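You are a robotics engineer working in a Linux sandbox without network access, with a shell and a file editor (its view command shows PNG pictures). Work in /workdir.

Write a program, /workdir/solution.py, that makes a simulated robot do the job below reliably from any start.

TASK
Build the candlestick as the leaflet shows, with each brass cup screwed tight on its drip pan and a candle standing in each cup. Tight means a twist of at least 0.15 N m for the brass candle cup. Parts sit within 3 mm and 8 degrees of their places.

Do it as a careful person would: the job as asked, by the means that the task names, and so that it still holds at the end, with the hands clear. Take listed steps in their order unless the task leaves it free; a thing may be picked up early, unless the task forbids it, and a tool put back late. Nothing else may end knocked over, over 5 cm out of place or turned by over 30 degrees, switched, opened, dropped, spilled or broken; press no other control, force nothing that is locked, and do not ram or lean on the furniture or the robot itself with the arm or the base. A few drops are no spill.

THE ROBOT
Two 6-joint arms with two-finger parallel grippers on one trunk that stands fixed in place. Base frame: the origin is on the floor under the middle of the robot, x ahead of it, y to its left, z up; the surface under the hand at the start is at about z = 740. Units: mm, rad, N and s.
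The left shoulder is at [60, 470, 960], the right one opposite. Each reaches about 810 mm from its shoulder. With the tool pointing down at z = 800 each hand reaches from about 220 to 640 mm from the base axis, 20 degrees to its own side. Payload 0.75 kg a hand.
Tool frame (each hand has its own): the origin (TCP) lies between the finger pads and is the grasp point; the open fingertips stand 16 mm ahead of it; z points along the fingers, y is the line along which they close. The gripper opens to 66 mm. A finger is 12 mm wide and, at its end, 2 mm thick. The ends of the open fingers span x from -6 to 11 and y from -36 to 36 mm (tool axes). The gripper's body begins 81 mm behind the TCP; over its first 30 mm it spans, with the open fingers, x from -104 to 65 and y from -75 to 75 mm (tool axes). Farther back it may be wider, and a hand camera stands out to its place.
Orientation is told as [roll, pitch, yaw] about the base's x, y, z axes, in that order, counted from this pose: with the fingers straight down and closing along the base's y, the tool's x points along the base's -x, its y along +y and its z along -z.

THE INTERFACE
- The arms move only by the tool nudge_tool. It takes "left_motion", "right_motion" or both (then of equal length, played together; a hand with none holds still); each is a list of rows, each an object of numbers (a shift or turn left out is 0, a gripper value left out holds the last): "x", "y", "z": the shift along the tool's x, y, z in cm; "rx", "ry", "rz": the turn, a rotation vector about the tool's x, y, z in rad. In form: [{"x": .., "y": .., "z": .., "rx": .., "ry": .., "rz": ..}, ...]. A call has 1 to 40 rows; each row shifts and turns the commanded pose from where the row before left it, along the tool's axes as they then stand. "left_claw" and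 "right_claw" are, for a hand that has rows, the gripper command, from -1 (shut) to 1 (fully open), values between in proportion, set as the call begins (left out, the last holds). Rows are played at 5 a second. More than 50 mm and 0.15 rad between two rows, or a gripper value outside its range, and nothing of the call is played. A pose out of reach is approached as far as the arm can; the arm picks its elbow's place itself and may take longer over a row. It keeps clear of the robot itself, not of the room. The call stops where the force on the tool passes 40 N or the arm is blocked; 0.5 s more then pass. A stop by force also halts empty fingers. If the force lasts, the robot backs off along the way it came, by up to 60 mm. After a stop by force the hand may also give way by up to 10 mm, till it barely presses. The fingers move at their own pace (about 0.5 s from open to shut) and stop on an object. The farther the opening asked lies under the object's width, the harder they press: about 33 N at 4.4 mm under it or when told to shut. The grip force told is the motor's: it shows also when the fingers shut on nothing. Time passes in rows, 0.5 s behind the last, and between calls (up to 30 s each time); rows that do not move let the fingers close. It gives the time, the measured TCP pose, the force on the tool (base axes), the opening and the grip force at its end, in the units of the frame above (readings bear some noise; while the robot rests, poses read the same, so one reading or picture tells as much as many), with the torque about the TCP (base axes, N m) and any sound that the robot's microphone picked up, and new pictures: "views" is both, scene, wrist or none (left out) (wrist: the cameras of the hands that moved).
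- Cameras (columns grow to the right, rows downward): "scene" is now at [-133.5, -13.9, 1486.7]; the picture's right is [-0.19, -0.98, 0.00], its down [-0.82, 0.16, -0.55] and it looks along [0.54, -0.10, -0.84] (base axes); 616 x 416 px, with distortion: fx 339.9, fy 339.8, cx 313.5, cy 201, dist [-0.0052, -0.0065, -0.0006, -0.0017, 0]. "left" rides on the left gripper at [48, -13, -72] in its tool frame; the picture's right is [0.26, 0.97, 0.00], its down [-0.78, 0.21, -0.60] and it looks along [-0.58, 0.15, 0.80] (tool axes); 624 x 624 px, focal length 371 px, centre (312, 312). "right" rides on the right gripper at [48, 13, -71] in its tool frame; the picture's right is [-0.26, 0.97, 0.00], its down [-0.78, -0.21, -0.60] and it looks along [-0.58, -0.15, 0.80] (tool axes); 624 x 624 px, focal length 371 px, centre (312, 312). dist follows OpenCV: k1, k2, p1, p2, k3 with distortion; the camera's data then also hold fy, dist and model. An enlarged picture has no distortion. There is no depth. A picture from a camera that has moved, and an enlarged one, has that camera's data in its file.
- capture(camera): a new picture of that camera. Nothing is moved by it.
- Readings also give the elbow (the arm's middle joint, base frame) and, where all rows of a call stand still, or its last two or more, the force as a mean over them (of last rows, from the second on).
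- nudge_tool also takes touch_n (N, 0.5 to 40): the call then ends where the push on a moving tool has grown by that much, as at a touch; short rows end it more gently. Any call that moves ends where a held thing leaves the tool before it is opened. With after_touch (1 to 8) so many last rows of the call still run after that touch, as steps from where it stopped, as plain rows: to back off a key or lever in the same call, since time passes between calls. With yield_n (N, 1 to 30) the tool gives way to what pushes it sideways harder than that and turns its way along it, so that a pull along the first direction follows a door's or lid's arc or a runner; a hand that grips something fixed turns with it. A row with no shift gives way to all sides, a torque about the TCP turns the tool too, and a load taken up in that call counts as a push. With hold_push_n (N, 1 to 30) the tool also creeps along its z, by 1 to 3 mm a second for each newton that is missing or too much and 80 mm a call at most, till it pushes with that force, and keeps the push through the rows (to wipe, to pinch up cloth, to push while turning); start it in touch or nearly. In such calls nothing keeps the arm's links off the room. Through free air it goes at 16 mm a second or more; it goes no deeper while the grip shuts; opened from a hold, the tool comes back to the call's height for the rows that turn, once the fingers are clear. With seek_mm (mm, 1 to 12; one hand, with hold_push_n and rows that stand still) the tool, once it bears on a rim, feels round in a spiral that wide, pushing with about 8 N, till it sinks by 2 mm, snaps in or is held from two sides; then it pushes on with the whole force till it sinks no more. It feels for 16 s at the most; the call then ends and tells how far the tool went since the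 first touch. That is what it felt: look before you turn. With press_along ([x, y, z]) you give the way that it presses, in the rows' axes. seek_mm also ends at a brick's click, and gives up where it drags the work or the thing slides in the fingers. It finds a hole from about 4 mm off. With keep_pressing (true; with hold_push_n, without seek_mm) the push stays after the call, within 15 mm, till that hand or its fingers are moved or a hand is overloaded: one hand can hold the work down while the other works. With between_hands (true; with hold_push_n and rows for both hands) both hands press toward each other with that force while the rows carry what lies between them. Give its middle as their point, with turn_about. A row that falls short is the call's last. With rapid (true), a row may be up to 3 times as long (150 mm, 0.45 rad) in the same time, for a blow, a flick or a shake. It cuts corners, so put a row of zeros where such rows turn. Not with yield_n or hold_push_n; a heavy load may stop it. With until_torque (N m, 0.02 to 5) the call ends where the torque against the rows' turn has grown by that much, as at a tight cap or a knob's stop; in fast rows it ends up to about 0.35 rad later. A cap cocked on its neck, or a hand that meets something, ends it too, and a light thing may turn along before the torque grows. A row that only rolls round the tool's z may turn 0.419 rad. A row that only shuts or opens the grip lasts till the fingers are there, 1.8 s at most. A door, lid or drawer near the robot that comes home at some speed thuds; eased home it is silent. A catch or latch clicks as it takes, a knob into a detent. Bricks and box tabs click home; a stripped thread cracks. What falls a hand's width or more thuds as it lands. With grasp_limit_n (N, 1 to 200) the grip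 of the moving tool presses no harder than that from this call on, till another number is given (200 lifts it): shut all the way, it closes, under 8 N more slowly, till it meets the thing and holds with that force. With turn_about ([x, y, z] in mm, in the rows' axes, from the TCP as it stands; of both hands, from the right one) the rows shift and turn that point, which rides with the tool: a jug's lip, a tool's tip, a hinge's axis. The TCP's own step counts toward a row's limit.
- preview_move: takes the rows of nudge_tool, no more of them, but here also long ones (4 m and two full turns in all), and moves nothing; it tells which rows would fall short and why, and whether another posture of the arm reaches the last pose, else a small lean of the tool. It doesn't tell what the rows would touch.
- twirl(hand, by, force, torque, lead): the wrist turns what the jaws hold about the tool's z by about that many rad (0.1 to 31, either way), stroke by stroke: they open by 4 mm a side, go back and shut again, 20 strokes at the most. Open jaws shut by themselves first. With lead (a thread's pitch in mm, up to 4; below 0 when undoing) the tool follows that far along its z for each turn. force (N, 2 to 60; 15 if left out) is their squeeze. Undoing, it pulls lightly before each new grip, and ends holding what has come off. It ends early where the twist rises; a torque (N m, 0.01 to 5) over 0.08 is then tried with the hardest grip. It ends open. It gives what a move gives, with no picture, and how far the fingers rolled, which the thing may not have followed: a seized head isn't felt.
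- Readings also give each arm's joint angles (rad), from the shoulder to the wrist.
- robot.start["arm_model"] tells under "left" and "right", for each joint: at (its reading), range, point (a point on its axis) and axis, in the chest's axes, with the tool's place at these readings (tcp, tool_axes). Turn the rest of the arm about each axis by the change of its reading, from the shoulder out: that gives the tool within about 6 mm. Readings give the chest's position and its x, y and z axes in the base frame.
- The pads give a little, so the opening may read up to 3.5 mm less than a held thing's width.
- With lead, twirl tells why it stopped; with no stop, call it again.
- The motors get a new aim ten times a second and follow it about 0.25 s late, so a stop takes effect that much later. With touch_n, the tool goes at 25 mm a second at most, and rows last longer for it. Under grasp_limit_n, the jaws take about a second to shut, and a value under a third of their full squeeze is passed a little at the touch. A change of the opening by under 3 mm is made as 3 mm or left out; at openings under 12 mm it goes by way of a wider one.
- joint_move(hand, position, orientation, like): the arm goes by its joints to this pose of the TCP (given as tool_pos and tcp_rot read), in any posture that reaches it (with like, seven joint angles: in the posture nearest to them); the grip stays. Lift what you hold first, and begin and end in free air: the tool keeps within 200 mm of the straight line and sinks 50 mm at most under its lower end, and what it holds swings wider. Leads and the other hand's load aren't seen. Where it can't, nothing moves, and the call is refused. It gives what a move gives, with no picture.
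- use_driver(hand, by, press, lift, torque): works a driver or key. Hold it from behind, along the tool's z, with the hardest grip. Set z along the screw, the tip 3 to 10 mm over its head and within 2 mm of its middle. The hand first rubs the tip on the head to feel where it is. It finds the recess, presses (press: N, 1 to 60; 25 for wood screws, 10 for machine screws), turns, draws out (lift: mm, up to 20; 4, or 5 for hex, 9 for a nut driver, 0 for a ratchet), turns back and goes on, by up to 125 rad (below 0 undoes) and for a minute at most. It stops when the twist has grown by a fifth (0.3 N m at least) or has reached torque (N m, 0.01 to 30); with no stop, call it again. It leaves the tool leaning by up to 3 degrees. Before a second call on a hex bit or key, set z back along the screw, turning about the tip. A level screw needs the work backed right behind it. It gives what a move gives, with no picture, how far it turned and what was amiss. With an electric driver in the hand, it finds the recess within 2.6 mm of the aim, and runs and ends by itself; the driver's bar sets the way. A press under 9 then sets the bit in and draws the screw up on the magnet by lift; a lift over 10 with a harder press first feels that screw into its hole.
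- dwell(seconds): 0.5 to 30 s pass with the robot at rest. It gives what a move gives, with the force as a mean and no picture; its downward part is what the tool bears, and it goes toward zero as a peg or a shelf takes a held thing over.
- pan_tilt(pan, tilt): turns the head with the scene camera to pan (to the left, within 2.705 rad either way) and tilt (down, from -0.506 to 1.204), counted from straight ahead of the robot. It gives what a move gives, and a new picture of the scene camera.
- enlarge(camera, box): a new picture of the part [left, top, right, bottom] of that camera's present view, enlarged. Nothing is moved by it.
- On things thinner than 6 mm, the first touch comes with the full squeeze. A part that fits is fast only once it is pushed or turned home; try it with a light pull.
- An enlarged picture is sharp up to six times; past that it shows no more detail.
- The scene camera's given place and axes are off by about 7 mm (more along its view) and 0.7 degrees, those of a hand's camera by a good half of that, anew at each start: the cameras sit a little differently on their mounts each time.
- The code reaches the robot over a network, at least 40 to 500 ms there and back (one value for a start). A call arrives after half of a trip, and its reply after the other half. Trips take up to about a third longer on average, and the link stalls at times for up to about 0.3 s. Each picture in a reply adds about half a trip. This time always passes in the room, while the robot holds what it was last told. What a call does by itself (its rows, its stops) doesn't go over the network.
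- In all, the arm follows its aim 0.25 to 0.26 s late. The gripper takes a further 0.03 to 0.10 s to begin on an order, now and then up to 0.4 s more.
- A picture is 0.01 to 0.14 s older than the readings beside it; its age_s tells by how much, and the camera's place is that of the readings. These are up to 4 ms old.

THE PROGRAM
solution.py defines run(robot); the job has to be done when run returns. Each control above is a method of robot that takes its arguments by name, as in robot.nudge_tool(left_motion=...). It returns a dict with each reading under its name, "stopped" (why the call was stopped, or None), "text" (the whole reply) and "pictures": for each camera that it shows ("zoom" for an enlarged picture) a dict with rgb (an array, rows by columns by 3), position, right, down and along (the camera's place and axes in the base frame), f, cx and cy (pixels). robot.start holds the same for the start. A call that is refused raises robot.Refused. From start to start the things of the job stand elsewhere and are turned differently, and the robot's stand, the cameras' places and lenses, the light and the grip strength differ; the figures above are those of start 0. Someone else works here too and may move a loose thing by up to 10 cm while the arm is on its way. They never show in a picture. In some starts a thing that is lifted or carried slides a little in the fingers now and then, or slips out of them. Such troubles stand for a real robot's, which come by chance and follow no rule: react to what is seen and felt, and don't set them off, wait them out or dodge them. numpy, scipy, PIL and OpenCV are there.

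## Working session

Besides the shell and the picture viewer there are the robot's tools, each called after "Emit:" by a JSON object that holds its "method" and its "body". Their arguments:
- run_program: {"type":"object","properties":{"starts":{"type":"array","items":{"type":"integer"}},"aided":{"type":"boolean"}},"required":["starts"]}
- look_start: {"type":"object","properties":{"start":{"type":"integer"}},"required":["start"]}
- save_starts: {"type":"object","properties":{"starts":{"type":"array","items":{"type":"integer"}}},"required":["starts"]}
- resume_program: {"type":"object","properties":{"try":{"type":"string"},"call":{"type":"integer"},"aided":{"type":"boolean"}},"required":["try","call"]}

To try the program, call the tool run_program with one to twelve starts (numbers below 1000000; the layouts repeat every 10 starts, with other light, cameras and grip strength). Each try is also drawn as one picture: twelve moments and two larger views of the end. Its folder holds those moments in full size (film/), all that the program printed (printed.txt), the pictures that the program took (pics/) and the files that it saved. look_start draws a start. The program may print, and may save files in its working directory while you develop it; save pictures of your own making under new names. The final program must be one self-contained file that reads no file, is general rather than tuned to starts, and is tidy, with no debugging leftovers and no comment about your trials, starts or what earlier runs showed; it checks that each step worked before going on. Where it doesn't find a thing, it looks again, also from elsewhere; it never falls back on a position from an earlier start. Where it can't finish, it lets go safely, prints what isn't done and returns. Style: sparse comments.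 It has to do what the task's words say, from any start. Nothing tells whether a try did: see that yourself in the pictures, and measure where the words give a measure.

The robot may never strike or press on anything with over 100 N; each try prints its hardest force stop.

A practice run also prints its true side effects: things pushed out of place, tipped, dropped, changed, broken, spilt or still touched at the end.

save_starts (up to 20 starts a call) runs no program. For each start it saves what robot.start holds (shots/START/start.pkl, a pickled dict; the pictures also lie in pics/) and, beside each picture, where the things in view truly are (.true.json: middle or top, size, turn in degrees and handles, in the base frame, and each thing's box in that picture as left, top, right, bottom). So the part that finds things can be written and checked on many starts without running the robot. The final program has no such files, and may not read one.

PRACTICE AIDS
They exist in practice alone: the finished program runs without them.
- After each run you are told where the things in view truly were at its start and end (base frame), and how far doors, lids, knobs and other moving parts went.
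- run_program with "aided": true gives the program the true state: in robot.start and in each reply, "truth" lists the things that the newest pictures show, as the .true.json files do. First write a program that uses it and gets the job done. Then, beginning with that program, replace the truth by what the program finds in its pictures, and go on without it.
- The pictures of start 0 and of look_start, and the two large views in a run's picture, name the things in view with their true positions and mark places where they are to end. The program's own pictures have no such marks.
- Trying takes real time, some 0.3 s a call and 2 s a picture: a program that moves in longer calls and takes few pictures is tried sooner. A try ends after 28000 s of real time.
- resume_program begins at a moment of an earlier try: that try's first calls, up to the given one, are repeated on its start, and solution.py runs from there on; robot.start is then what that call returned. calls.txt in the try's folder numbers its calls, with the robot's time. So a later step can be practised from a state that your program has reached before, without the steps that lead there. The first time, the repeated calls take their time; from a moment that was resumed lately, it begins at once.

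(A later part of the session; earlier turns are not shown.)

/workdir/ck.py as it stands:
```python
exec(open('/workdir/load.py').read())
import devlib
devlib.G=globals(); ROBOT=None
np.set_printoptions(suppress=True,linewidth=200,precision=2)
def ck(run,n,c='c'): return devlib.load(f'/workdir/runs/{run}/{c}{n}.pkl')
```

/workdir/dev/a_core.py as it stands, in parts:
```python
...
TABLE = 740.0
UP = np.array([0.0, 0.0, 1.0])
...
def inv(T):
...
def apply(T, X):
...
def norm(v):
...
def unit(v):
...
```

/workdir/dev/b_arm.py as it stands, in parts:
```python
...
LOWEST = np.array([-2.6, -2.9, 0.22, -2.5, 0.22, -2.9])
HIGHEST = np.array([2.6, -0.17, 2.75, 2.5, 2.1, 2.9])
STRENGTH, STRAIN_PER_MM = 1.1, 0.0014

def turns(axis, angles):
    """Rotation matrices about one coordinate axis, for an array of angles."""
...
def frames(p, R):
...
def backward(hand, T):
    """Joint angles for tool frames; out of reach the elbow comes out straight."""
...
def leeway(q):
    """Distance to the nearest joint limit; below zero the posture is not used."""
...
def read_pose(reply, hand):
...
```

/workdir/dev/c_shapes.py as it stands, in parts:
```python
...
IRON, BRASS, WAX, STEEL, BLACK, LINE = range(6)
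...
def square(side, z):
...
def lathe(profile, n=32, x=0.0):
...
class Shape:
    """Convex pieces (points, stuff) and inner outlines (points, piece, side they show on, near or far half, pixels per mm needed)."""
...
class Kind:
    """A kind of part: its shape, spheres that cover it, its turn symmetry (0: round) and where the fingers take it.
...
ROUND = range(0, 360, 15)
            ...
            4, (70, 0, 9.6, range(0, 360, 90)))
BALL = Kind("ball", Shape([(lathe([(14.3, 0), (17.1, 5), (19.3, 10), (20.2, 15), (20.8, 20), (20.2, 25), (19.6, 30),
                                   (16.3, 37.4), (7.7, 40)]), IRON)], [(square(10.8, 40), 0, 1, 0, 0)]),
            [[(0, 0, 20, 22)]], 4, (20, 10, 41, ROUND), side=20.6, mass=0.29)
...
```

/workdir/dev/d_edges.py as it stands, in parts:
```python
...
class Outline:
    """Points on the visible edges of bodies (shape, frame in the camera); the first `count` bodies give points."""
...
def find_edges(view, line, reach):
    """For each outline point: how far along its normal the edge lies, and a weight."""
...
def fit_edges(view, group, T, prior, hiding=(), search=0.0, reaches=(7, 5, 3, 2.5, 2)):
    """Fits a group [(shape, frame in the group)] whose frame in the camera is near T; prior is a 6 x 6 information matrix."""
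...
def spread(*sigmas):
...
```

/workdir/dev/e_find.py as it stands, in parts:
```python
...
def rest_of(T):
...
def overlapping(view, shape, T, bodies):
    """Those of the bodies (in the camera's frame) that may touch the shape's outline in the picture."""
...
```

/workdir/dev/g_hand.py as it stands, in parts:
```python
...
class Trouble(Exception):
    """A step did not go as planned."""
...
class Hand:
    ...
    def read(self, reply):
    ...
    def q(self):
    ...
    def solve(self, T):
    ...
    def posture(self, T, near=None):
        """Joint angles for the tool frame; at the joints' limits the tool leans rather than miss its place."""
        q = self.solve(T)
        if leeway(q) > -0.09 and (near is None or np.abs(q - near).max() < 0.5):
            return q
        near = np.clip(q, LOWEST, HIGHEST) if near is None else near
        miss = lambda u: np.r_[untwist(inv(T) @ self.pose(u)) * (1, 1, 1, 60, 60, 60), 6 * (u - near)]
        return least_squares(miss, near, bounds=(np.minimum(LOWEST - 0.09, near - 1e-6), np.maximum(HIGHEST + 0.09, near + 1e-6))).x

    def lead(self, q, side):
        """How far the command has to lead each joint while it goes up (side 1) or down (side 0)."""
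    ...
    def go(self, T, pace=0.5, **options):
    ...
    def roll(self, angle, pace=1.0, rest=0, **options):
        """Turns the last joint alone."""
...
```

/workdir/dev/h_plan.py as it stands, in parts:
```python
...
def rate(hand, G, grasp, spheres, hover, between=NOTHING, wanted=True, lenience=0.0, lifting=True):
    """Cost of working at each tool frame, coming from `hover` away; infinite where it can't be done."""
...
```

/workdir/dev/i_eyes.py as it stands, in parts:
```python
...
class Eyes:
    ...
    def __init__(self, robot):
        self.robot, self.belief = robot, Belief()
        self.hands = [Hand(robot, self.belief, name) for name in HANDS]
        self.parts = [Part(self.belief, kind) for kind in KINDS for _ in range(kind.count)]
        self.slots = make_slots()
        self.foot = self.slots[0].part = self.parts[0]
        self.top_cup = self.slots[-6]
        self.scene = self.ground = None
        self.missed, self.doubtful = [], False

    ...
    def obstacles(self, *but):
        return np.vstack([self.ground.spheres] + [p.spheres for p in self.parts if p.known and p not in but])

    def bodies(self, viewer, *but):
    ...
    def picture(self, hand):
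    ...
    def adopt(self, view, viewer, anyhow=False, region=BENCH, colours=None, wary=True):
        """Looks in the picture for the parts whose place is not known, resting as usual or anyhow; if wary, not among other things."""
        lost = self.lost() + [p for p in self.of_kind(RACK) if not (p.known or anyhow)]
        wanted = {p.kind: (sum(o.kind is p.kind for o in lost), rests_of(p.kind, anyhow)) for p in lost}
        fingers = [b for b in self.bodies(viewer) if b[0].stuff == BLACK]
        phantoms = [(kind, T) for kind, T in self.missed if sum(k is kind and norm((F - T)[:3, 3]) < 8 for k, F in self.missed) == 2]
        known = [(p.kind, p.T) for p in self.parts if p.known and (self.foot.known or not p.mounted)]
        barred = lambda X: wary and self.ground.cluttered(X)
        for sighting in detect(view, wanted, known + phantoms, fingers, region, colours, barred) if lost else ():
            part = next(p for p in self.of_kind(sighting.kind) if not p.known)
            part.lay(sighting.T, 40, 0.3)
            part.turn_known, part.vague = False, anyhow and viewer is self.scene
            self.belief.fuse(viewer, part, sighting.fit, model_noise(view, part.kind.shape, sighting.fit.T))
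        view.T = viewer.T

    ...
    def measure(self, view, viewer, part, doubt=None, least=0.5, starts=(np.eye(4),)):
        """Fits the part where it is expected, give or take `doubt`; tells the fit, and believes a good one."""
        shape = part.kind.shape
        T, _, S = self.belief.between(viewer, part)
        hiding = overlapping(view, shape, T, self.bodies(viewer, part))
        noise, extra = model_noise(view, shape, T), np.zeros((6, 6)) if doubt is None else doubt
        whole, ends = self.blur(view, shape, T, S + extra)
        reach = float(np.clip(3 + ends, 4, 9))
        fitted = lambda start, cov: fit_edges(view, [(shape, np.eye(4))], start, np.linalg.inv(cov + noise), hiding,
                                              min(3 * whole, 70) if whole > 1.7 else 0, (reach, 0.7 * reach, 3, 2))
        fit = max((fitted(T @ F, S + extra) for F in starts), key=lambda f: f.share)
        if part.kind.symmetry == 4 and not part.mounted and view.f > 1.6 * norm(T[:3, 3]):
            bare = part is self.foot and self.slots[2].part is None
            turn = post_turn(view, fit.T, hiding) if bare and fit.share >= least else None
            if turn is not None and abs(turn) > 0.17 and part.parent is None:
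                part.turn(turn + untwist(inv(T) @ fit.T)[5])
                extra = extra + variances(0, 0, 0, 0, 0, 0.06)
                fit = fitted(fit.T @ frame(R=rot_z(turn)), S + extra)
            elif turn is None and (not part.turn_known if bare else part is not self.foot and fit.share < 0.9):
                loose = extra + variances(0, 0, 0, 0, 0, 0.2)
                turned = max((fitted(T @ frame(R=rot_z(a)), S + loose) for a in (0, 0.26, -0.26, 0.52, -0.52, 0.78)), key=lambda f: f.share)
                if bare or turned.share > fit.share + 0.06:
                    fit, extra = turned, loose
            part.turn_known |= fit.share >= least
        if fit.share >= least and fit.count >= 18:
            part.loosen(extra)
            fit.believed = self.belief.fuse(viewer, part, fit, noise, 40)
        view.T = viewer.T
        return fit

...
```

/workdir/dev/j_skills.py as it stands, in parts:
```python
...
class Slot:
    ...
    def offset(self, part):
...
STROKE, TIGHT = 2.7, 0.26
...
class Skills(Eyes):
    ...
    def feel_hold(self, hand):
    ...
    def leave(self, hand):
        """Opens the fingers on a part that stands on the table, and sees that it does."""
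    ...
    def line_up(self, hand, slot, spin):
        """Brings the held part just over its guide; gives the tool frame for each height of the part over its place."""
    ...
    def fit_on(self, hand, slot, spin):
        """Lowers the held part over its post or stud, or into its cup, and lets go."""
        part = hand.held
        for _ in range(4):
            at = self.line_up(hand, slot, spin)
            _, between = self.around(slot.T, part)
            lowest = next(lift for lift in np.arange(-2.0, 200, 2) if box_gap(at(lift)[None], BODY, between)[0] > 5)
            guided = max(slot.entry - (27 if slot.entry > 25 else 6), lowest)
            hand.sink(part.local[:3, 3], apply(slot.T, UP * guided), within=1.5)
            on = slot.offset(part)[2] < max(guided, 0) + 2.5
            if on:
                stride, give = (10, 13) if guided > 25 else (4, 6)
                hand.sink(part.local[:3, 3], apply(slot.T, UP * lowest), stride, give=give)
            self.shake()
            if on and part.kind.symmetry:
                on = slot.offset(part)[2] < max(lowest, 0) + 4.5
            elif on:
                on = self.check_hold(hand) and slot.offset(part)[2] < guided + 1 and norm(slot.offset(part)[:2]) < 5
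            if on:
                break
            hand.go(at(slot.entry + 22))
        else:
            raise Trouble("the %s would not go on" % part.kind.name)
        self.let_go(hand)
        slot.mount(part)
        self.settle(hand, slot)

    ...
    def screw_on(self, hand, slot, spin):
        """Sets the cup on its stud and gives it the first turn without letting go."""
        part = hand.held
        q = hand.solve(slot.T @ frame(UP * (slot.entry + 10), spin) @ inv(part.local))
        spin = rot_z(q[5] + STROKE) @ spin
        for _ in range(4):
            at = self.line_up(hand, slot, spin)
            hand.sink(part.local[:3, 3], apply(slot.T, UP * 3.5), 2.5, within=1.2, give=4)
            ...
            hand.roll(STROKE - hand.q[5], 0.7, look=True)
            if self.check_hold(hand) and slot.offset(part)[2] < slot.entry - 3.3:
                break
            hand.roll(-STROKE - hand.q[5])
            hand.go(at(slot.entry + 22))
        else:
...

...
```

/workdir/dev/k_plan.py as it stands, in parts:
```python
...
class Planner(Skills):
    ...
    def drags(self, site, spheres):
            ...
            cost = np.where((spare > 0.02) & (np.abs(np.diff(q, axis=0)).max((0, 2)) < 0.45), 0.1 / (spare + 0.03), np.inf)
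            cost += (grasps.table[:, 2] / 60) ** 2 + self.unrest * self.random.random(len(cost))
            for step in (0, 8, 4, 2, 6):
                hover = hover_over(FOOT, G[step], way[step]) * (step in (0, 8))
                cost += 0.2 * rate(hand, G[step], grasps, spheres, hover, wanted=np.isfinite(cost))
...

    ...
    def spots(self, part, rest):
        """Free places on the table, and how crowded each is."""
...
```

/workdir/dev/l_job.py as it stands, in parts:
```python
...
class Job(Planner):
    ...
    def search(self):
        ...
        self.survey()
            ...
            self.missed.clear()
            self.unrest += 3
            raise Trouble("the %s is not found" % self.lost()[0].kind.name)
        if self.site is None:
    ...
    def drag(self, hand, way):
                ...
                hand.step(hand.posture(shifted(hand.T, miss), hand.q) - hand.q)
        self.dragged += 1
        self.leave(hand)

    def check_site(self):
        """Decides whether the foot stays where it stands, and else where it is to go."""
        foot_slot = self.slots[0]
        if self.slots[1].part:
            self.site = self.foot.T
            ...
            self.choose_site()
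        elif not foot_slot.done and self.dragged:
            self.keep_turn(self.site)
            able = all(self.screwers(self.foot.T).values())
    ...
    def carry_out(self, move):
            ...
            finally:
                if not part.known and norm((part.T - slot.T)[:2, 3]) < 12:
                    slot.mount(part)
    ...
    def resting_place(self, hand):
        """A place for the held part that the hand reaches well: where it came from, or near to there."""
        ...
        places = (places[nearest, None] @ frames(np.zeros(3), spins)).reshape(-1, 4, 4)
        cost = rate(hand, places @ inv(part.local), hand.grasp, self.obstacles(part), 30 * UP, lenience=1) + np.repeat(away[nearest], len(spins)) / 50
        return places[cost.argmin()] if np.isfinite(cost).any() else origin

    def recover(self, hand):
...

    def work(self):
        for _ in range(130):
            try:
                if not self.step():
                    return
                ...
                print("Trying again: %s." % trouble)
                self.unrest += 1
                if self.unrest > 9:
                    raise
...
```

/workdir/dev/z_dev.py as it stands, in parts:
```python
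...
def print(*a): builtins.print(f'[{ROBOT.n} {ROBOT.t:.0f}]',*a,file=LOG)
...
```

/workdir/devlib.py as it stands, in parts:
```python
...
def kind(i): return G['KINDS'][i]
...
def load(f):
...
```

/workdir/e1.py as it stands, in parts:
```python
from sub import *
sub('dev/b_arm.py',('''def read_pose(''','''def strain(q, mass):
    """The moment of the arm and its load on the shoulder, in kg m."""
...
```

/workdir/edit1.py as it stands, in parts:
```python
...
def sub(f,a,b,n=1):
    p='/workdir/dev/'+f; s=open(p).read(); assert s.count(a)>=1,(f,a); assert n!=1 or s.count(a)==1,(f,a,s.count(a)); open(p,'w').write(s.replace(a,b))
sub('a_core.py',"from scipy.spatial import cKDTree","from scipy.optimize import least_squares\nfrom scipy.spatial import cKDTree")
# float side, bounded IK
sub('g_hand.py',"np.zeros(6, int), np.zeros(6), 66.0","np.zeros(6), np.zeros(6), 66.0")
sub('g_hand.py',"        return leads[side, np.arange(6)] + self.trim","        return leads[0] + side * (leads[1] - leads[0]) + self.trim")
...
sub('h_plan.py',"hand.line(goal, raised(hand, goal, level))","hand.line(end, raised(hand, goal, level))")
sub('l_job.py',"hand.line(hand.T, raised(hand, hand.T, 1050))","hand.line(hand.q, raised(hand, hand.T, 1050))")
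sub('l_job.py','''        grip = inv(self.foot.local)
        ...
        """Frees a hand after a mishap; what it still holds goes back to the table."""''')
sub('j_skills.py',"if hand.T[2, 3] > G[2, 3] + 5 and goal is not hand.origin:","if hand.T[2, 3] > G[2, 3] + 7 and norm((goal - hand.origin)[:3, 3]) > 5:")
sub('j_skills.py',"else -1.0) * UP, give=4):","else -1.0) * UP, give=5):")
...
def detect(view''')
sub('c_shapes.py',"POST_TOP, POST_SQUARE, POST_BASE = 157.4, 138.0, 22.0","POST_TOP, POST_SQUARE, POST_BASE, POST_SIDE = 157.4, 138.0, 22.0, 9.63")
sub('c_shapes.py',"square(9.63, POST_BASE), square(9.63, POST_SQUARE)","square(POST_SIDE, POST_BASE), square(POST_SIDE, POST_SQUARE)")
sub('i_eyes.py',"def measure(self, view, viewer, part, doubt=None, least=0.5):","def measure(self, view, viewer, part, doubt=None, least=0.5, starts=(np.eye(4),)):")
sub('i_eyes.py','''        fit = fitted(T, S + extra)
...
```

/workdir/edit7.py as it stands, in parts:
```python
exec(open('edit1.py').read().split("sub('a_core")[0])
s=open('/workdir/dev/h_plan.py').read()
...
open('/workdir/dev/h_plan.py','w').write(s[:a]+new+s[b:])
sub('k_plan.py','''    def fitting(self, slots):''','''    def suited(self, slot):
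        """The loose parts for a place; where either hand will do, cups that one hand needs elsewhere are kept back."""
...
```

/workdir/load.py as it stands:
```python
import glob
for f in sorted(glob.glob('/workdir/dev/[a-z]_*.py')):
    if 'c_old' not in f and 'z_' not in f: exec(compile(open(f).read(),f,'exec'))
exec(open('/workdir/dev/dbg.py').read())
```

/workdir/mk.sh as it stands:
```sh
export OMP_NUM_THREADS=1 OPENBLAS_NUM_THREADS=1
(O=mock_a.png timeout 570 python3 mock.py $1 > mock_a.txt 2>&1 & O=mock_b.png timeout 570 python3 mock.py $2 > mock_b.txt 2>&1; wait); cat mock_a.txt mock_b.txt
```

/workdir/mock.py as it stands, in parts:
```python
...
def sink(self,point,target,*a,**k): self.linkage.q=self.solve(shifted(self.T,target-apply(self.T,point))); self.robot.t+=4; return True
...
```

```bash
cd /workdir; cat > x16.py <<'E'
exec(open('ck.py').read())
import glob,re
cases=[]
for f in sorted(glob.glob('runs/035_*/log.txt')+glob.glob('runs/031_*/log.txt')):
    run=f.split('/')[1]; k=0
    for l in open(f,errors='ignore'):
        m=re.match(r'\[(\d+) \d+\]   look . bal[\d.!]+/',l)
        if m and k<5:
            try: job,hand,sought=ck(run,int(m[1]),'k')
            except Exception as e: continue
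            b=job.parts[1]; view=job.picture(hand); T=inv(view.T)@b.T
            cases.append((run,int(m[1]),view,T,overlapping(view,BALL.shape,T,job.bodies(hand.camera,b)),hand.held is b)); k+=1
print(len(cases),sum(c[-1] for c in cases))
def shape(prof): return Shape([(lathe(prof),IRON)],[(square(10.8,40),0,1,0,0)])
old=[(14.3, 0), (17.1, 5), (19.3, 10), (20.2, 15), (20.8, 20), (20.2, 25), (19.6, 30),(16.3, 37.4), (7.7, 40)]
def test(prof,show=False):
    sh=shape(prof); out=[]; res=[]
    for run,n,view,T,hiding,held in cases:
        fit=fit_edges(view,[(sh,np.eye(4))],T,spread(2,2,2,.02,.02,.1),hiding,6,(6,4,3,2))
        eye=inv(fit.T)[:3,3]-UP*40
        out.append((held,eye[2]/norm(eye),fit.share))
        line=Outline(view,[(sh,fit.T)]+hiding,1,3)
        if len(line.uv)>10:
            off,w=find_edges(view,line,5); sc=norm(fit.T[:3,3])/view.f
            m=(w>.5)&(line.stuff==IRON); res+=list(zip(line.X[m,2],off[m]*sc))
    o=np.array(out); res=np.array(res)
    print('table %.3f'%o[o[:,0]==0,2].mean(),'held side %.3f (%d)'%(o[(o[:,0]==1)&(o[:,1]<.5),2].mean(),((o[:,0]==1)&(o[:,1]<.5)).sum()),'held top %.3f'%o[(o[:,0]==1)&(o[:,1]>=.5),2].mean())
    if show: print([(z,int(m.sum()),round(float(np.median(res[m,1])),2)) for z in range(0,42,3) if (m:=np.abs(res[:,0]-z)<=1.5).sum()>5])
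    return o
o=test(old,True); print(np.sort(o[o[:,0]==1,1]))
for prof in ([(7.7,0),(16.3,2.6),(19.6,10),(20.4,15),(20.8,20),(20.4,25),(19.6,30),(16.3,37.4),(7.7,40)],
             [(14.3,0),(16.3,2.6),(19.6,10),(20.4,15),(20.8,20),(20.4,25),(19.6,30),(16.3,37.4),(14.3,40)],
             [(12,0),(16.3,2.6),(18,6),(19.6,10),(20.4,15),(20.8,20),(20.4,25),(19.6,30),(18,34),(16.3,37.4),(12,40)]):
    test(prof,True)
E
time python3 x16.py; python3 x12.py
```

```text
86 42
table 0.811 held side 0.715 (20) held top 0.927
[(0, 682, -0.24), (3, 119, 0.18), (6, 423, 0.03), (9, 1067, 0.05), (12, 239, 0.02), (15, 528, -0.04), (18, 143, -0.03), (21, 1136, -0.04), (24, 112, 0.03), (27, 135, 0.07), (30, 1305, -0.01), (33, 249, -0.01), (36, 2753, 0.01), (39, 175, -0.02)]
[-0.07  0.04  0.05  0.26  0.26  0.27  0.33  0.33  0.33  0.33  0.35  0.36  0.36  0.36  0.37  0.38  0.39  0.42  0.49  0.49  0.53  0.53  0.63  0.63  0.67  0.67  0.67  0.67  0.67  0.68  0.68  0.77  0.8
  0.8   0.8   0.8   0.81  0.81  0.83  0.84  0.96  0.96]
table 0.807 held side 0.797 (20) held top 0.926
[(3, 1053, -0.02), (6, 151, 0.03), (9, 1234, 0.0), (12, 234, -0.08), (15, 595, -0.06), (18, 135, 0.04), (21, 851, 0.01), (24, 361, -0.01), (27, 130, 0.05), (30, 1220, 0.02), (33, 241, 0.04), (36, 2760, 0.01), (39, 177, 0.02)]
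table 0.768 held side 0.711 (20) held top 0.855
[(0, 430, -0.14), (3, 654, -0.0), (6, 150, 0.06), (9, 1208, 0.0), (12, 220, -0.05), (15, 577, -0.05), (18, 139, 0.05), (21, 847, 0.01), (24, 366, -0.01), (27, 141, 0.06), (30, 1219, 0.01), (33, 240, 0.03), (36, 1080, 0.04), (39, 1760, -0.63)]
table 0.809 held side 0.923 (20) held top 0.930
[(0, 56, 0.05), (3, 872, -0.0), (6, 411, -0.07), (9, 1092, 0.01), (12, 236, -0.05), (15, 590, -0.06), (18, 145, 0.06), (21, 840, 0.0), (24, 362, -0.0), (27, 133, 0.07), (30, 1071, 0.04), (33, 578, -0.07), (36, 1991, 0.01), (39, 734, -0.01)]
0.4880952380952381 [ 0.21  0.15 -1.09 -0.   -0.    0.  ] [-88.69 -13.23  64.46]
0.46875 [ 0.29 -0.18 -0.3  -0.    0.   -0.  ] [-90.62  43.2   31.39]
real	0m5.826s
user	0m5.393s
sys	0m0.388s
```

View /workdir/m.png

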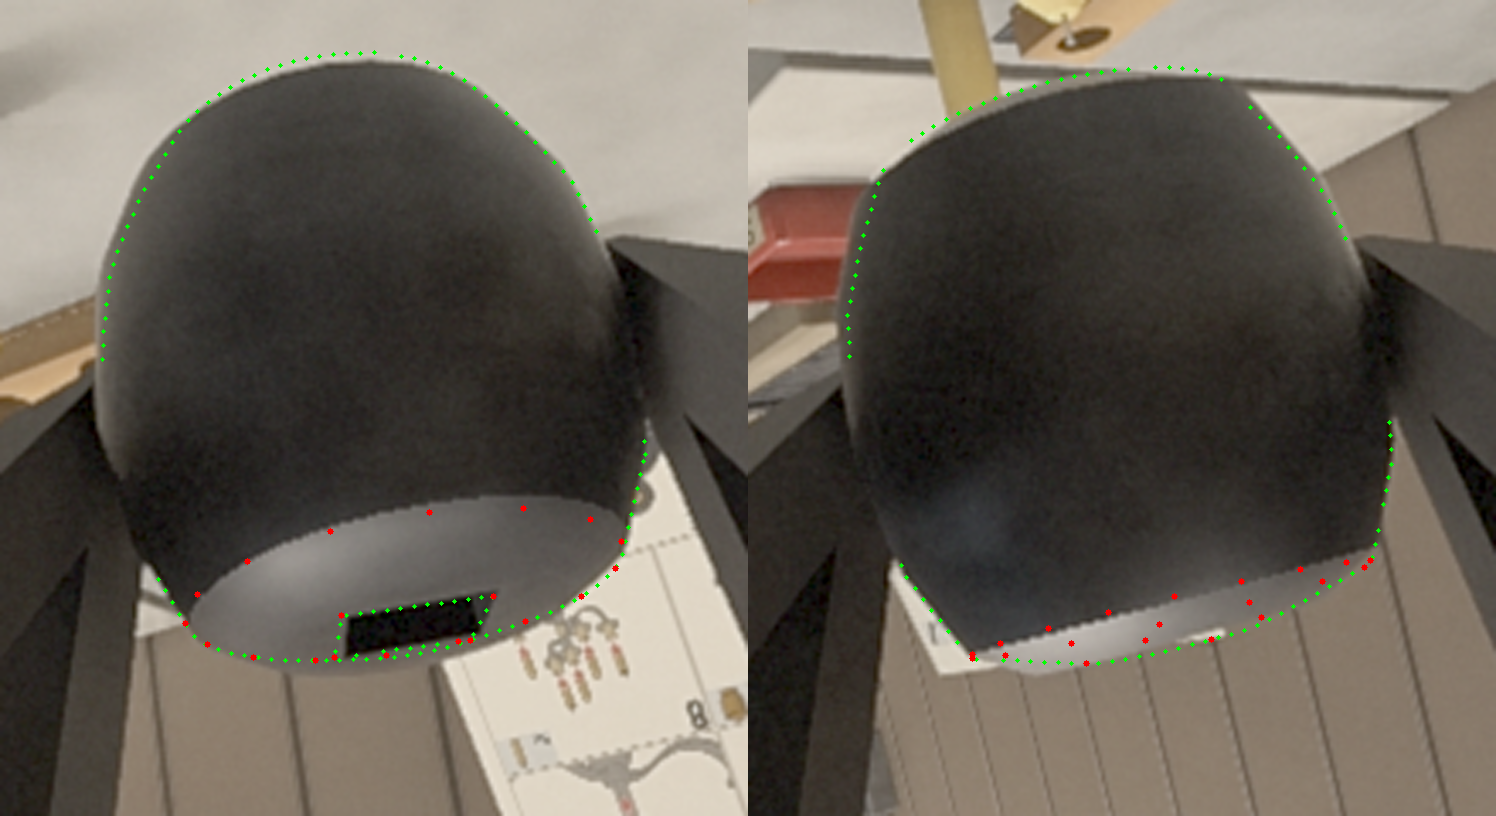

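```bash
cd /workdir; python3 -c "
import pickle,glob
s=pickle.load(open(sorted(glob.glob('shots/*/start.pkl'))[0],'rb'))
for j in s['arm_model']['right']['joints'] if 'joints' in s['arm_model']['right'] else s['arm_model']['right']: print(j)
"; grep -aE "TEXT" runs/035_start33/log.txt | cut -c1-330 | head -8; awk -F'[][ ]' '$2>=294 && $2<=335' runs/035_start33/log.txt | grep -av look | cut -c1-200 | head -40; grep -aE "PICK|sink" runs/035_start33/log.txt | awk -F'[][ ]' '$2>=225 && $2<=240' | cut -c1-200
```

```text
at
range
point
axis
slides
tcp
tool_axes
[304 574]   TEXT nudge_tool right hand out of reach, approached as far as the arm can: row 16 (row 16: joint 2 at its end (1 is at the shoulder); short by 10.0 mm and 0.0 rad)
[307 577]   TEXT nudge_tool right hand out of reach, approached as far as the arm can: row 1 (row 1: joint 2 at its end (1 is at the shoulder); short by 11.0 mm and 0.017 rad)
[310 581]   TEXT nudge_tool right hand out of reach, approached as far as the arm can: row 2 (row 2: joint 2 at its end (1 is at the shoulder); short by 7.0 mm and 0.017 rad)
[314 586]   TEXT nudge_tool right hand out of reach, approached as far as the arm can: row 2 (row 2: joint 2 at its end (1 is at the shoulder); short by 6.0 mm and 0.017 rad)
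[318 592]   TEXT nudge_tool right hand out of reach, approached as far as the arm can: row 6 (row 6: joint 2 at its end (1 is at the shoulder); short by 9.0 mm and 0.0 rad)
[321 594]   TEXT nudge_tool right hand out of reach, approached as far as the arm can: row 1 (row 1: joint 2 at its end (1 is at the shoulder); short by 12.0 mm and 0.035 rad)
[325 599]   TEXT nudge_tool right hand out of reach, approached as far as the arm can: row 2 (row 2: joint 2 at its end (1 is at the shoulder); short by 7.0 mm and 0.017 rad)
[328 602]   TEXT nudge_tool right hand out of reach, approached as far as the arm can: row 1 (row 1: joint 2 at its end (1 is at the shoulder); short by 5.0 mm and 0.0 rad)
[294 558]   offset [  4.   -0.4 136.6]
[294 558]   offset [  3.3   0.1 136.7]
[298 564]   sink False 3.0,-1.3,-0.7 -2.1,-0.4,-6.4 2.3,-0.2,-3.1 -2.1,-0.4,-7.5 2.5,2.3,11.0 Fz -1.4
[301 568]   sink False 2.5,2.3,40.0 -0.3,-1.3,21.9 -1.7,-1.7,22.7 -0.5,1.5,27.7 Fz -3.2
[301 568]   offset [ -1.1   1.2 136.1]
[302 569] Trying again: the ball would not go on.
[302 569] STEP cpu 45 wall 933 rss 239
[302 569] RECOVER right ball
[303 570]   grip 0 -> 40.9 31.9
[303 570] DOWN [ 686.3 -326.4  740. ] rest 0
[304 574]   TEXT nudge_tool right hand out of reach, approached as far as the arm can: row 16 (row 16: joint 2 at its end (1 is at the shoulder); short by 10.0 mm and 0.0 rad)
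[305 575]   ANCHOR None
[307 577]   TEXT nudge_tool right hand out of reach, approached as far as the arm can: row 1 (row 1: joint 2 at its end (1 is at the shoulder); short by 11.0 mm and 0.017 rad)
[307 577]   ANCHOR None
[307 577] Trying again: the right hand fell short of its goal.
[307 577] STEP cpu 45 wall 952 rss 239
[307 577] RECOVER right ball
[308 578]   grip 0 -> 40.9 32.8
[309 580] DOWN [ 686.3 -326.4  740. ] rest 0
[310 581]   TEXT nudge_tool right hand out of reach, approached as far as the arm can: row 2 (row 2: joint 2 at its end (1 is at the shoulder); short by 7.0 mm and 0.017 rad)
[311 582]   ANCHOR None
[311 582] Trying again: the right hand fell short of its goal.
[311 582] STEP cpu 45 wall 965 rss 239
[311 582] RECOVER right ball
[312 583]   grip 0 -> 40.9 33.4
[313 585] DOWN [ 686.3 -326.4  740. ] rest 0
[314 586]   TEXT nudge_tool right hand out of reach, approached as far as the arm can: row 2 (row 2: joint 2 at its end (1 is at the shoulder); short by 6.0 mm and 0.017 rad)
[315 587]   ANCHOR None
[315 587] Trying again: the right hand fell short of its goal.
[315 587] STEP cpu 46 wall 975 rss 239
[315 587] RECOVER right ball
[316 588]   grip 0 -> 40.9 33.3
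[317 590] DOWN [ 686.3 -326.4  740. ] rest 0
[318 592]   TEXT nudge_tool right hand out of reach, approached as far as the arm can: row 6 (row 6: joint 2 at its end (1 is at the shoulder); short by 9.0 mm and 0.0 rad)
[319 593]   ANCHOR None
[321 594]   TEXT nudge_tool right hand out of reach, approached as far as the arm can: row 1 (row 1: joint 2 at its end (1 is at the shoulder); short by 12.0 mm and 0.035 rad)
[322 595]   ANCHOR None
[322 595] Trying again: the right hand fell short of its goal.
[322 595] STEP cpu 46 wall 992 rss 239
[322 595] RECOVER right ball
[228 452] PICK right ball rest 0 [ 727.7 -259.8  760. ] open 58 tilt 36 q [ 0.3 -0.2  0.5  0.1  0.7 -0.3]
[235 467]   sink True 0.2,1.5,9.0 1.9,-0.7,5.6 -1.5,1.7,-0.2 0.8,0.6,1.6 -1.2,-1.3,-3.6 -0.0,0.4,-1.4 Fz -2.5
```

```bash
cd /workdir; python3 -c "
import pickle,glob
s=pickle.load(open(sorted(glob.glob('shots/*/start.pkl'))[0],'rb'))
m=s['arm_model']['right']; print(m['at']); print(m['range']); print(s['right_joint angles'])
exec(open('load.py').read()); print(backward('right',read_pose(s,'right')))
"; cat > x17.py <<'E'
exec(open('ck.py').read())
job=ck('035_start33',307); h=job.hands[1]; print(h.q,h.linkage.bias,h.trim,h.lead(h.q,h.side)); G=h.origin@inv(h.held.local); print(h.solve(G),h.posture(G), job.resting_place(h)[:3,3])
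E
python3 x17.py
```

```text
[0.61959, 0.06964, 0.0, 1.54776, -0.00017, 1.53484, 0.61854]
[[-3.05433, 3.05433], [-1.81514, 1.22173], [0.0, 0.0], [0.03491, 3.10669], [-3.05433, 3.05433], [-1.8326, 2.19911], [-3.05433, 3.05433]]
[0.62, 0.07, 0.0, 1.548, 0.0, 1.534, 0.618]
[ 0.62 -1.31  1.35 -0.    1.54  0.62]
[ 0.53 -0.14  0.58 -1.26  1.21  1.97] [-0.02 -0.01  0.01  0.06 -0.   -0.05 -1.8  -1.56  1.55] [-0.    0.   -0.01 -0.    0.01 -0.01] [-0.01  0.01 -0.02 -0.    0.   -0.01]
[ 0.53 -0.03  0.42 -1.27  1.24  1.95] [ 0.53 -0.08  0.52 -1.28  1.18  1.99] [ 686.31 -326.41  739.97]
```

```bash
cd /workdir; cat >> x17.py <<'E'
part,origin=h.held,h.origin
places=job.spots(part,rest_of(origin))[0]; print(len(places)); away=np.linalg.norm((places-origin)[:,:3,3],axis=1); nearest=np.argsort(away)[:150]; print(away[nearest][[0,-1]])
spins=turns(2,np.radians(ROUND[::2])); P=(places[nearest,None]@frames(np.zeros(3),spins)).reshape(-1,4,4); G=P@inv(part.local); print(G[0,2,:3],G[0,2,3]-TABLE)
for le in (1,2,3): print(le,np.isfinite(rate(h,G,h.grasp,job.obstacles(part),30*UP,lenience=le)).sum())
E
python3 x17.py
```

```text
[ 0.53 -0.14  0.58 -1.26  1.21  1.97] [-0.02 -0.01  0.01  0.06 -0.   -0.05 -1.8  -1.56  1.55] [-0.    0.   -0.01 -0.    0.01 -0.01] [-0.01  0.01 -0.02 -0.    0.   -0.01]
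[ 0.53 -0.03  0.42 -1.27  1.24  1.95] [ 0.53 -0.08  0.52 -1.28  1.18  1.99] [ 686.31 -326.41  739.97]
193
[209.52 439.9 ]
[-0.9   0.04 -0.44] 24.274796088028438
1 0
2 0
3 0
```

```bash
cd /workdir; cat > edit8.py <<'E'
exec(open('edit1.py').read().split("sub('a_core")[0])
sub('c_shapes.py','''BALL = Kind("ball", Shape([(lathe([(14.3, 0), (17.1, 5), (19.3, 10), (20.2, 15), (20.8, 20), (20.2, 25), (19.6, 30),
                                   (16.3, 37.4), (7.7, 40)]), IRON)], [(square(10.8, 40), 0, 1, 0, 0)]),''',
'''BALL = Kind("ball", Shape([(lathe(zip((12, 16.3, 17.95, 19.6, 20.4, 20.8, 20.4, 19.6, 17.95, 16.3, 12),
                                       (0, 2.6, 6, 10, 15, 20, 25, 30, 34, 37.4, 40))), IRON)], [(square(10.8, 40), 0, 1, 0, 0)]),''')
sub('i_eyes.py','''            bare = part is self.foot and self.slots[2].part is None
''','''            bare, eye = part is self.foot and self.slots[2].part is None, unit(inv(T)[:3, 3] - UP * part.kind.height)
''')
sub('i_eyes.py',"part is not self.foot and fit.share < 0.9):","part is not self.foot and fit.share < 0.9 and eye[2] > 0.5):")
sub('b_arm.py',"STRENGTH, STRAIN","STRETCH = np.array([0.09, 0.005, 0.09, 0.09, 0.09, 0.09])\nSTRENGTH, STRAIN")
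sub('g_hand.py','''        if leeway(q) > -0.09 and (near is None or np.abs(q - near).max() < 0.5):
            return q
''','''        low, high = LOWEST - STRETCH, HIGHEST + STRETCH
        if ((low < q) & (q < high)).all() and (near is None or np.abs(q - near).max() < 0.5):
            return q
''')
sub('g_hand.py',"bounds=(np.minimum(LOWEST - 0.09, near - 1e-6), np.maximum(HIGHEST + 0.09, near + 1e-6))","bounds=(np.minimum(low, near - 1e-6), np.maximum(high, near + 1e-6))")
sub('l_job.py','''        cost = rate(hand, places @ inv(part.local), hand.grasp, self.obstacles(part), 30 * UP, lenience=1) + np.repeat(away[nearest], len(spins)) / 50
''','''        cost = rate(hand, places @ inv(part.local), hand.grasp, self.obstacles(part), 30 * UP, lenience=1)
        cost += np.repeat(away[nearest] / 50 + (self.unrest - 1) * self.random.random(len(nearest)), len(spins))
''')
# the post's turn is known once it has been gripped
sub('i_eyes.py',"self.missed, self.doubtful = [], False","self.missed, self.doubtful, self.post_felt = [], False, False")
sub('i_eyes.py','''            part.turn_known, part.vague = False, anyhow and viewer is self.scene
''','''            part.turn_known, part.vague = False, anyhow and viewer is self.scene
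            self.post_felt &= part is not self.foot
''')
sub('i_eyes.py','''        return np.vstack([self.ground.spheres] + [p.spheres for p in self.parts if p.known and p not in but])
''','''        left_out = lambda p: p in but or p.mounted and self.foot in but
        return np.vstack([self.ground.spheres] + [p.spheres for p in self.parts if p.known and not left_out(p)])
''')
sub('j_skills.py','''        else:
            raise Trouble("the %s would not go on" % part.kind.name)''','''        else:
            self.post_felt = False
            raise Trouble("the %s would not go on" % part.kind.name)''')
sub('l_job.py','''        self.dragged += 1
        self.leave(hand)''','''        self.dragged, self.post_felt = self.dragged + 1, True
        self.leave(hand)''')
sub('l_job.py','''        """Decides whether the foot stays where it stands, and else where it is to go."""
        foot_slot = self.slots[0]
        if self.slots[1].part:''','''        """Decides whether the foot stays where it stands; only a grip on its post tells well how it is turned."""
        foot_slot = self.slots[0]
        if self.slots[2].part:''')
sub('l_job.py','''        elif not foot_slot.done and self.dragged:
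''','''        elif not self.post_felt and self.dragged < 6:
            foot_slot.done = False
        elif not foot_slot.done:
''')
sub('k_plan.py','''            cost += (grasps.table[:, 2] / 60) ** 2 + self.unrest * self.random.random(len(cost))
''','''            cost += (grasps.table[:, 2] / 60) ** 2 + self.unrest * self.random.random(len(cost))
            cost[(grasps.table[:, 2] < 90) & bool(self.slots[1].part)] = np.inf
''')
# a cup that leaves the fingers over its stud
sub('j_skills.py','''        for _ in range(4):
            at = self.line_up(hand, slot, spin)
            hand.sink(part.local[:3, 3], apply(slot.T, UP * 3.5), 2.5, within=1.2, give=4)''','''        for depth in (3.3, 2.5, 2.0, 2.0):
            at = self.line_up(hand, slot, spin)
            hand.sink(part.local[:3, 3], apply(slot.T, UP * 3.5), 2.5, within=1.2, give=4)''')
sub('j_skills.py','''slot.offset(part)[2] < slot.entry - 3.3:
                break
            hand.roll(-STROKE - hand.q[5])
''','''slot.offset(part)[2] < slot.entry - depth:
                break
            hand.roll(-STROKE - hand.q[5])
            self.feel_hold(hand)
''')
sub('l_job.py',"norm((part.T - slot.T)[:2, 3]) < 12:","norm((part.T - slot.T)[:2, 3]) < 45:")
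sub('l_job.py',"            self.unrest += 3\n","            self.unrest += 5\n")
sub('l_job.py','''    def work(self):
        for _ in range(130):
''','''    def work(self):
        troubles = 0
        for _ in range(130):
''')
sub('l_job.py','''                self.unrest += 1
                if self.unrest > 9:''','''                self.unrest, troubles = self.unrest + 1, troubles + 1
                if self.unrest > 9 or troubles > 20:''')
E
python3 edit8.py; sed -n 1,200p mock.py
```

```text
exec(open('/workdir/load.py').read())
import time, traceback, os
class R: pass
def follow(self,path,pace=1.0,opening=None,look=False,free=True):
    self.robot.t+=len(self.timed(path,pace))*0.2+1.1; self.linkage.q=np.array(path[-1])
    self.robot.worst=min(self.robot.worst,leeway(np.array(path)).min())
    if opening is not None: self.width=opening
Hand.follow=follow
def grip(self,opening,look=False):
    self.width=opening or self.robot.want; self.robot.t+=1.5; return self.width
Hand.grip=grip
def step(self,dq,look=False): self.linkage.q=self.q+dq; self.robot.t+=1.3
Hand.step=step
def sink(self,point,target,*a,**k): self.linkage.q=self.solve(shifted(self.T,target-apply(self.T,point))); self.robot.t+=4; return True
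Hand.sink=sink
def topview(job,text=''):
    img=np.full((330,570,3),255,np.uint8); P=lambda s:(int((620-s[1])/2),int((830-s[0])/2))
    for s in job.ground.spheres: cv2.circle(img,P(s),int(s[3]/2),(200,)*3 if s[3]<20 else (255,200,200),-1)
    if job.site is not None:
        for s in job.planned_spheres(job.site,CANDLE): cv2.circle(img,P(s),int(s[3]/2),(200,255,200),-1)
    for p in job.parts:
        if p.known:
            for s in p.spheres: cv2.circle(img,P(s),max(1,int(s[3]/2)),{LEAFLET:(255,200,200),RACK:(90,140,190),CANDLE:(0,200,255),CUP:(0,90,200) if rest_of(p.T) else (200,0,200),SPACER:(0,140,140)}.get(p.kind,(60,60,60)),-1)
    cv2.putText(img,text,(3,15),0,.5,(0,0,0)); return img
class Mock(Job):
    def look(self,hand,*s):
        f=R(); f.believed=True; f.points=99; self.fits={p:f for p in self.parts}; return True
    def look_for(self,hand,part): return True
    def sees_candlestick(self): return True
    def pick(self,hand,part,grasp):
        self.robot.want=grasp.width; G=part.T@grasp.G; self.note=f"{hand.name[0]}:{part.kind.name[:3]}{'~' if rest_of(part.T) else ''}{'!' if grasp.opening<grasp.width+13 else ''}({np.degrees(np.arccos(np.clip(-G[2,2],-1,1))):.0f}"
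        o=overload(hand,G,grasp); self.note+=f'S{o:.0f}' if o else ''
        return super().pick(hand,part,grasp)
    def rehearse(self,*a,**k):
        t=time.process_time(); c=super().rehearse(*a,**k); self.reh.append(f"{c:.0f}/{time.process_time()-t:.0f}s"); return c
    def let_go(self,hand,opening=None):
        self.log.append(self.note+f">{np.degrees(np.arccos(np.clip(-hand.T[2,2],-1,1))):.0f})"); return super().let_go(hand,opening)
    def screw_on(self,hand,slot,spin): self.robot.t+=90; self.fit_on(hand,slot,spin)
    def settle(self,*a): self.log[-1]+='*'; super().settle(*a)
    def search(self): raise Trouble('search')
    def survey(self): pass
def make(s,shift=None):
    r=R(); r.start=pickle.load(open(f'/workdir/shots/{s}/start.pkl','rb')); r.t=0; r.worst=9
    job=Mock(r); job.log=[]; job.reh=[]
    d=pickle.load(open(f'/workdir/runs/006_start{s}/survey.pkl','rb')); v=View.stitched(d['tiles'][1:],1100)
    det=pickle.load(open(f'/workdir/det/det{s}.pkl','rb')); tf=[t for t in d['truth'] if 'foot' in t['name']][0]['centre']
    off=(np.array(tf)-[T for n,T in det if n=='foot'][0][:3,3])*(1,1,0)+(0 if shift is None else shift); v.T=shifted(v.T,off)
    job.scene=Node(job.belief,None,v.T,np.eye(6))
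    for n,T in det: next(p for p in job.parts if p.kind.name==n and not p.known).lay(shifted(T,off),1,.01)
    job.wide=View.of(d['tiles'][0]); job.belief.P[job.scene.at,job.scene.at]=np.eye(6)*1e-8; job.wide.T=job.scene.T; lf=job.parts[-1]; lf.lay(leaflet_in(job.wide),10,.02); job.measure(v,job.scene,lf,least=.3); job.ground=Ground(v,Colours(v),job.bodies(job.scene))
    for h in job.hands: h.linkage.q=h.solve(job.parking(h)); job.parked.add(h.name)
    return job
if __name__=='__main__':
    ims=[]
    for a in sys.argv[1:]:
        s=int(a); rng=np.random.default_rng(s); job=make(s%10,None if s<10 else rng.normal(0,10,3)*(1,1,0)); t0=time.time(); mid=None
        if s>=10:
            for h in job.hands: h.linkage.bias=rng.normal(0,1,9)*[.018,.004,.006,.05,.025,.045,4,4,2]
        try:
            job.choose_site(); first=topview(job,a)
            for i in range(70):
                if not job.step(): break
                if mid is None and job.slots[0].done: mid=topview(job)
            res='OK' if i<69 else 'LOOP'
        except Trouble as e: res='FAIL '+str(e); first=first if job.site is not None else topview(job,a)
        print(s,res,len(job.log),'site',job.site[:2,3].round() if job.site is not None else None,f'cpu {time.time()-t0:.0f} sim {job.robot.t:.0f} lee {job.robot.worst:.2f}',' '.join(r.split('/')[0].replace('inf','-') for r in job.reh),flush=True)
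        if os.environ.get('V') or res!='OK': print('   ',' '.join(job.log))
        ims.append(np.hstack([first,topview(job) if mid is None else mid,topview(job)]))
    cv2.imwrite(os.environ.get('O','m.png'),np.vstack(ims[:5]))
```

```bash
cd /workdir; python3 - <<'E'
s=open('mock.py').read()
s=s.replace("                if mid is None and","                if os.environ.get('REGRIP') and job.slots[1].done and job.dragged<2: job.post_felt=False\n                if mid is None and")
open('mock.py','w').write(s)
E
cat load.py; REGRIP=1 V=1 ./mk.sh "0 1 2 3 4" "5 6 7 8 9" | cut -c1-420
```

```text
import glob
for f in sorted(glob.glob('/workdir/dev/[a-z]_*.py')):
    if 'c_old' not in f and 'z_' not in f: exec(compile(open(f).read(),f,'exec'))
exec(open('/workdir/dev/dbg.py').read())
0 OK 29 site [330. -50.] cpu 53 sim 1527 lee 0.02 168 171 158 - - - - - - 166 - - - - - - - - - - - - - - 78 73
    r:lon(10>10) r:can(0>0) r:cup~(0>0) r:cup~(46>44) r:cup~(46>44) r:cup~(40>50) r:cup~(34>56) r:cup~(34>56) r:foo(36>36) r:bal(20>20)* r:foo(20>20) r:lon(0>0)* r:spa(20>20)* l:sho(10>10)* l:pan(0>0)* l:pan(44>44)* l:pan(20>20)* l:pan(0>0)* l:pan(10>10)* l:cup(0>0)* r:cup(0>0)* r:cup(0>0)* r:cup(0>0)* r:cup(0>0)* r:can(0>0)* r:can(0>0)* r:can(10>10)* r:can(0>0)* r:can(0>0)*
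1 OK 32 site [360.  50.] cpu 36 sim 1656 lee 0.06 - 202 - 208 - 205 206 200 79 73
    l:lon(0>0) r:can(0>0) r:cup~(0>0) r:cup~(40>50) l:cup~(46>44) r:cup~(0>0) l:cup~(34>56) r:cup~(0>0) l:cup~(46>44) r:cup~!(12>0) l:cup~(46>44) l:foo(36>36) r:bal(28>28)* l:foo(20>20) l:lon(10>10)* r:spa(10>10)* l:sho(28S68>28)* l:pan(0>0)* l:pan(0>0)* l:pan(10>10)* l:pan(0>0)* l:pan(10>10)* l:cup(0>0)* r:cup(0>0)* l:cup(0>0)* r:cup(0>0)* l:cup(0>0)* r:can(0>0)* r:can(28>28)* r:can(44>44)* r:can(10>10)* r:can(20>20
2 OK 33 site [315.  -0.] cpu 69 sim 1747 lee 0.08 - 199 - - 203 - - - 199 199 - - - - - - - 201 75 71
    r:lon(0>0) r:bal(20>20) l:pan(0>0) r:cup~(15>15) l:cup~(40>50) l:cup~(40>50) l:cup~(0>0) l:cup~(40>50) r:cup~(0>0) r:cup~(34>56) r:cup~!(18>0) r:cup~(40>50) l:foo(20>20) r:bal(0>0)* r:foo(20>20) r:lon(10>10)* r:spa(0>0)* l:sho(28>28)* l:pan(20>20)* l:pan(0>0)* l:pan(0>0)* l:pan(0>0)* l:pan(0>0)* r:cup(0>0)* l:cup(0>0)* l:cup(0>0)* l:cup(0>0)* r:cup(0>0)* l:can(28>28)* r:can(0>0)* r:can(20>20)* l:can(36>36)* r:can
3 OK 33 site [360. -25.] cpu 30 sim 1686 lee 0.03 215 - 202 201 - - 206 - 210 100 84
    l:lon(28>28) l:pan(0>0) r:cup~(0>0) r:cup~(46>44) r:cup~(46>44) r:cup~(0>0) r:cup~(46>44) r:cup~(0>0) r:cup~(40>50) r:cup~(46>44) r:foo(36>36) r:bal!(36S82>36) r:bal(10>10)* r:foo(20>20) l:lon(10>10)* r:spa(36>36)* l:sho(28>28)* l:pan(28>28)* l:pan(0>0)* l:pan(20>20)* l:pan(0>0)* l:pan(10>10)* r:cup(0>0)* l:cup(0>0)* r:cup(0>0)* r:cup(0>0)* r:cup(0>0)* r:can(20>20)* r:can(0>0)* r:can(20>20)* r:can(0>0)* r:can(56>
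4 OK 32 site [330. -25.] cpu 53 sim 1685 lee 0.03 180 187 180 - - - - - - - - - - 185 - - - - - - - - - - 76 71
    l:lon(0>0) l:can(10>10) r:bal(0>0) l:cup~(46>44) r:cup~(46>44) r:cup~(34>56) r:cup~(0>0) r:cup~(46>44) r:can(28>28) r:cup~(30>30) r:cup~(40>50) r:foo(20>20) r:bal(10>10)* r:foo(20>20) l:lon(10>10)* r:spa(0>0)* l:sho(28>28)* l:pan(10>10)* l:pan(0>0)* l:pan(20>20)* l:pan(0>0)* l:pan(0>0)* l:cup(0>0)* r:cup(0>0)* r:cup(0>0)* r:cup(0>0)* r:cup(0>0)* r:can(20>20)* l:can(20>20)* r:can(0>0)* r:can(0>0)* r:can(28>28)*
5 OK 34 site [330. -50.] cpu 91 sim 1765 lee 0.06 206 203 193 - - - - - - - - - - - - - - - - - - - 86 81
    l:lon(10>10) r:can(20>20) l:can(0>0) r:can(20>20) l:can(10>10) r:cup~(0>0) r:cup~(40>50) l:cup~(46>44) r:cup~(46>44) l:cup~(34>56) r:cup~(0>0) r:cup~(46>44) l:foo(20>20) r:bal(10>10)* r:foo(20>20) l:lon(10>10)* r:spa!(39>39) r:spa(0>0)* l:sho(10>10)* l:pan(28>28)* l:pan(0>0)* l:pan(20>20)* l:pan(0>0)* l:pan(10>10)* l:cup(0>0)* r:cup(0>0)* r:cup(0>0)* l:cup(0>0)* r:cup(0>0)* r:can(10>10)* r:can(0>0)* l:can(20>20)*
6 OK 28 site [360.  50.] cpu 27 sim 1576 lee -0.03 150 - 159 157 149 - - - 152 77 72
    l:lon(0>0) l:cup~(34>56) l:cup~(40>50) r:cup~(40>50) r:cup~(0>0) l:cup~(40>50) r:cup~(46>44) l:foo(36>36) r:bal(20>20)* l:foo(20>20) l:lon(10>10)* r:spa(20>20)* l:sho(0>0)* l:pan(0>0)* l:pan(0>0)* l:pan(10>10)* l:pan(0>0)* l:pan(10>10)* l:cup(0>0)* r:cup(0>0)* l:cup(0>0)* r:cup(0>0)* l:cup(0>0)* l:can(0>0)* l:can(28>28)* r:can(28>28)* r:can(28>28)* r:can(44>44)*
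7 OK 32 site [330.   0.] cpu 62 sim 1720 lee 0.02 178 175 177 181 - - - - - - - - - - - - - - - - - - - - 79 74
    l:lon(0>0) l:can(10>10) r:can(0>0) l:pan(0>0) r:cup~(34>56) r:cup~(0>0) r:cup~(46>44) l:cup~(46>44) r:cup~(15>15) r:cup~(46>44) r:cup~(40>50) l:foo(36>36) r:bal(0>0)* l:foo(20>20) l:lon(10>10)* r:spa(0>0)* l:sho(36S87>36)* l:pan(10>10)* l:pan(0>0)* l:pan(10>10)* l:pan(0>0)* l:pan(10>10)* l:cup(0>0)* r:cup(0>0)* r:cup(0>0)* r:cup(0>0)* r:cup(0>0)* r:can(20>20)* l:can(28>28)* r:can(10>10)* l:can(20>20)* l:can(36>36
8 OK 33 site [360. -25.] cpu 33 sim 1707 lee -0.06 219 216 - - 219 222 221 78 73
    r:lon(0>0) l:pan(0>0) r:cup~(0>0) r:cup~(0>0) l:cup~(40>50) r:cup~(46>44) r:cup~(0>0) r:cup~(46>44) r:cup~(15>15) r:cup~(40>50) r:cup~!(30>18) l:cup~(40>50) r:foo(20>20) r:bal(20>20)* r:foo(20>20) r:lon(10>10)* r:spa(0>0)* l:sho(28S40>28)* l:pan(36>36)* l:pan(0>0)* l:pan(20>20)* l:pan(0>0)* l:pan(36>36)* r:cup(0>0)* l:cup(0>0)* r:cup(0>0)* l:cup(0>0)* r:cup(0>0)* r:can(10>10)* r:can(0>0)* r:can(20>20)* r:can(0>0)
9 OK 29 site [330. -75.] cpu 21 sim 1575 lee -0.03 162 163 160 154 - 161 81 75
    r:lon(0>0) l:pan(0>0) r:cup~(46>44) r:cup~(34>56) r:cup~(15>15) r:cup~(46>44) r:cup~(40>50) r:cup~(46>44) r:foo(36>36) r:bal(28>28)* r:foo(20>20) r:lon(10>10)* r:spa(0>0)* l:sho(28S55>28)* l:pan(0>0)* l:pan(20>20)* l:pan(10>10)* l:pan(20>20)* r:pan(28>28)* r:cup(0>0)* r:cup(0>0)* r:cup(0>0)* l:cup(0>0)* r:cup(0>0)* r:can(0>0)* r:can(0>0)* r:can(10>10)* l:can(44>44)* r:can(10>10)*
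```

```bash
cd /workdir; rm -rf dev_bak7; cp -r dev dev_bak7; python3 build.py final; df -h . | tail -1; du -sh runs
```

```text
2571 lines
/dev/vda        252G   20G   62G  25% /
18G	runs
```

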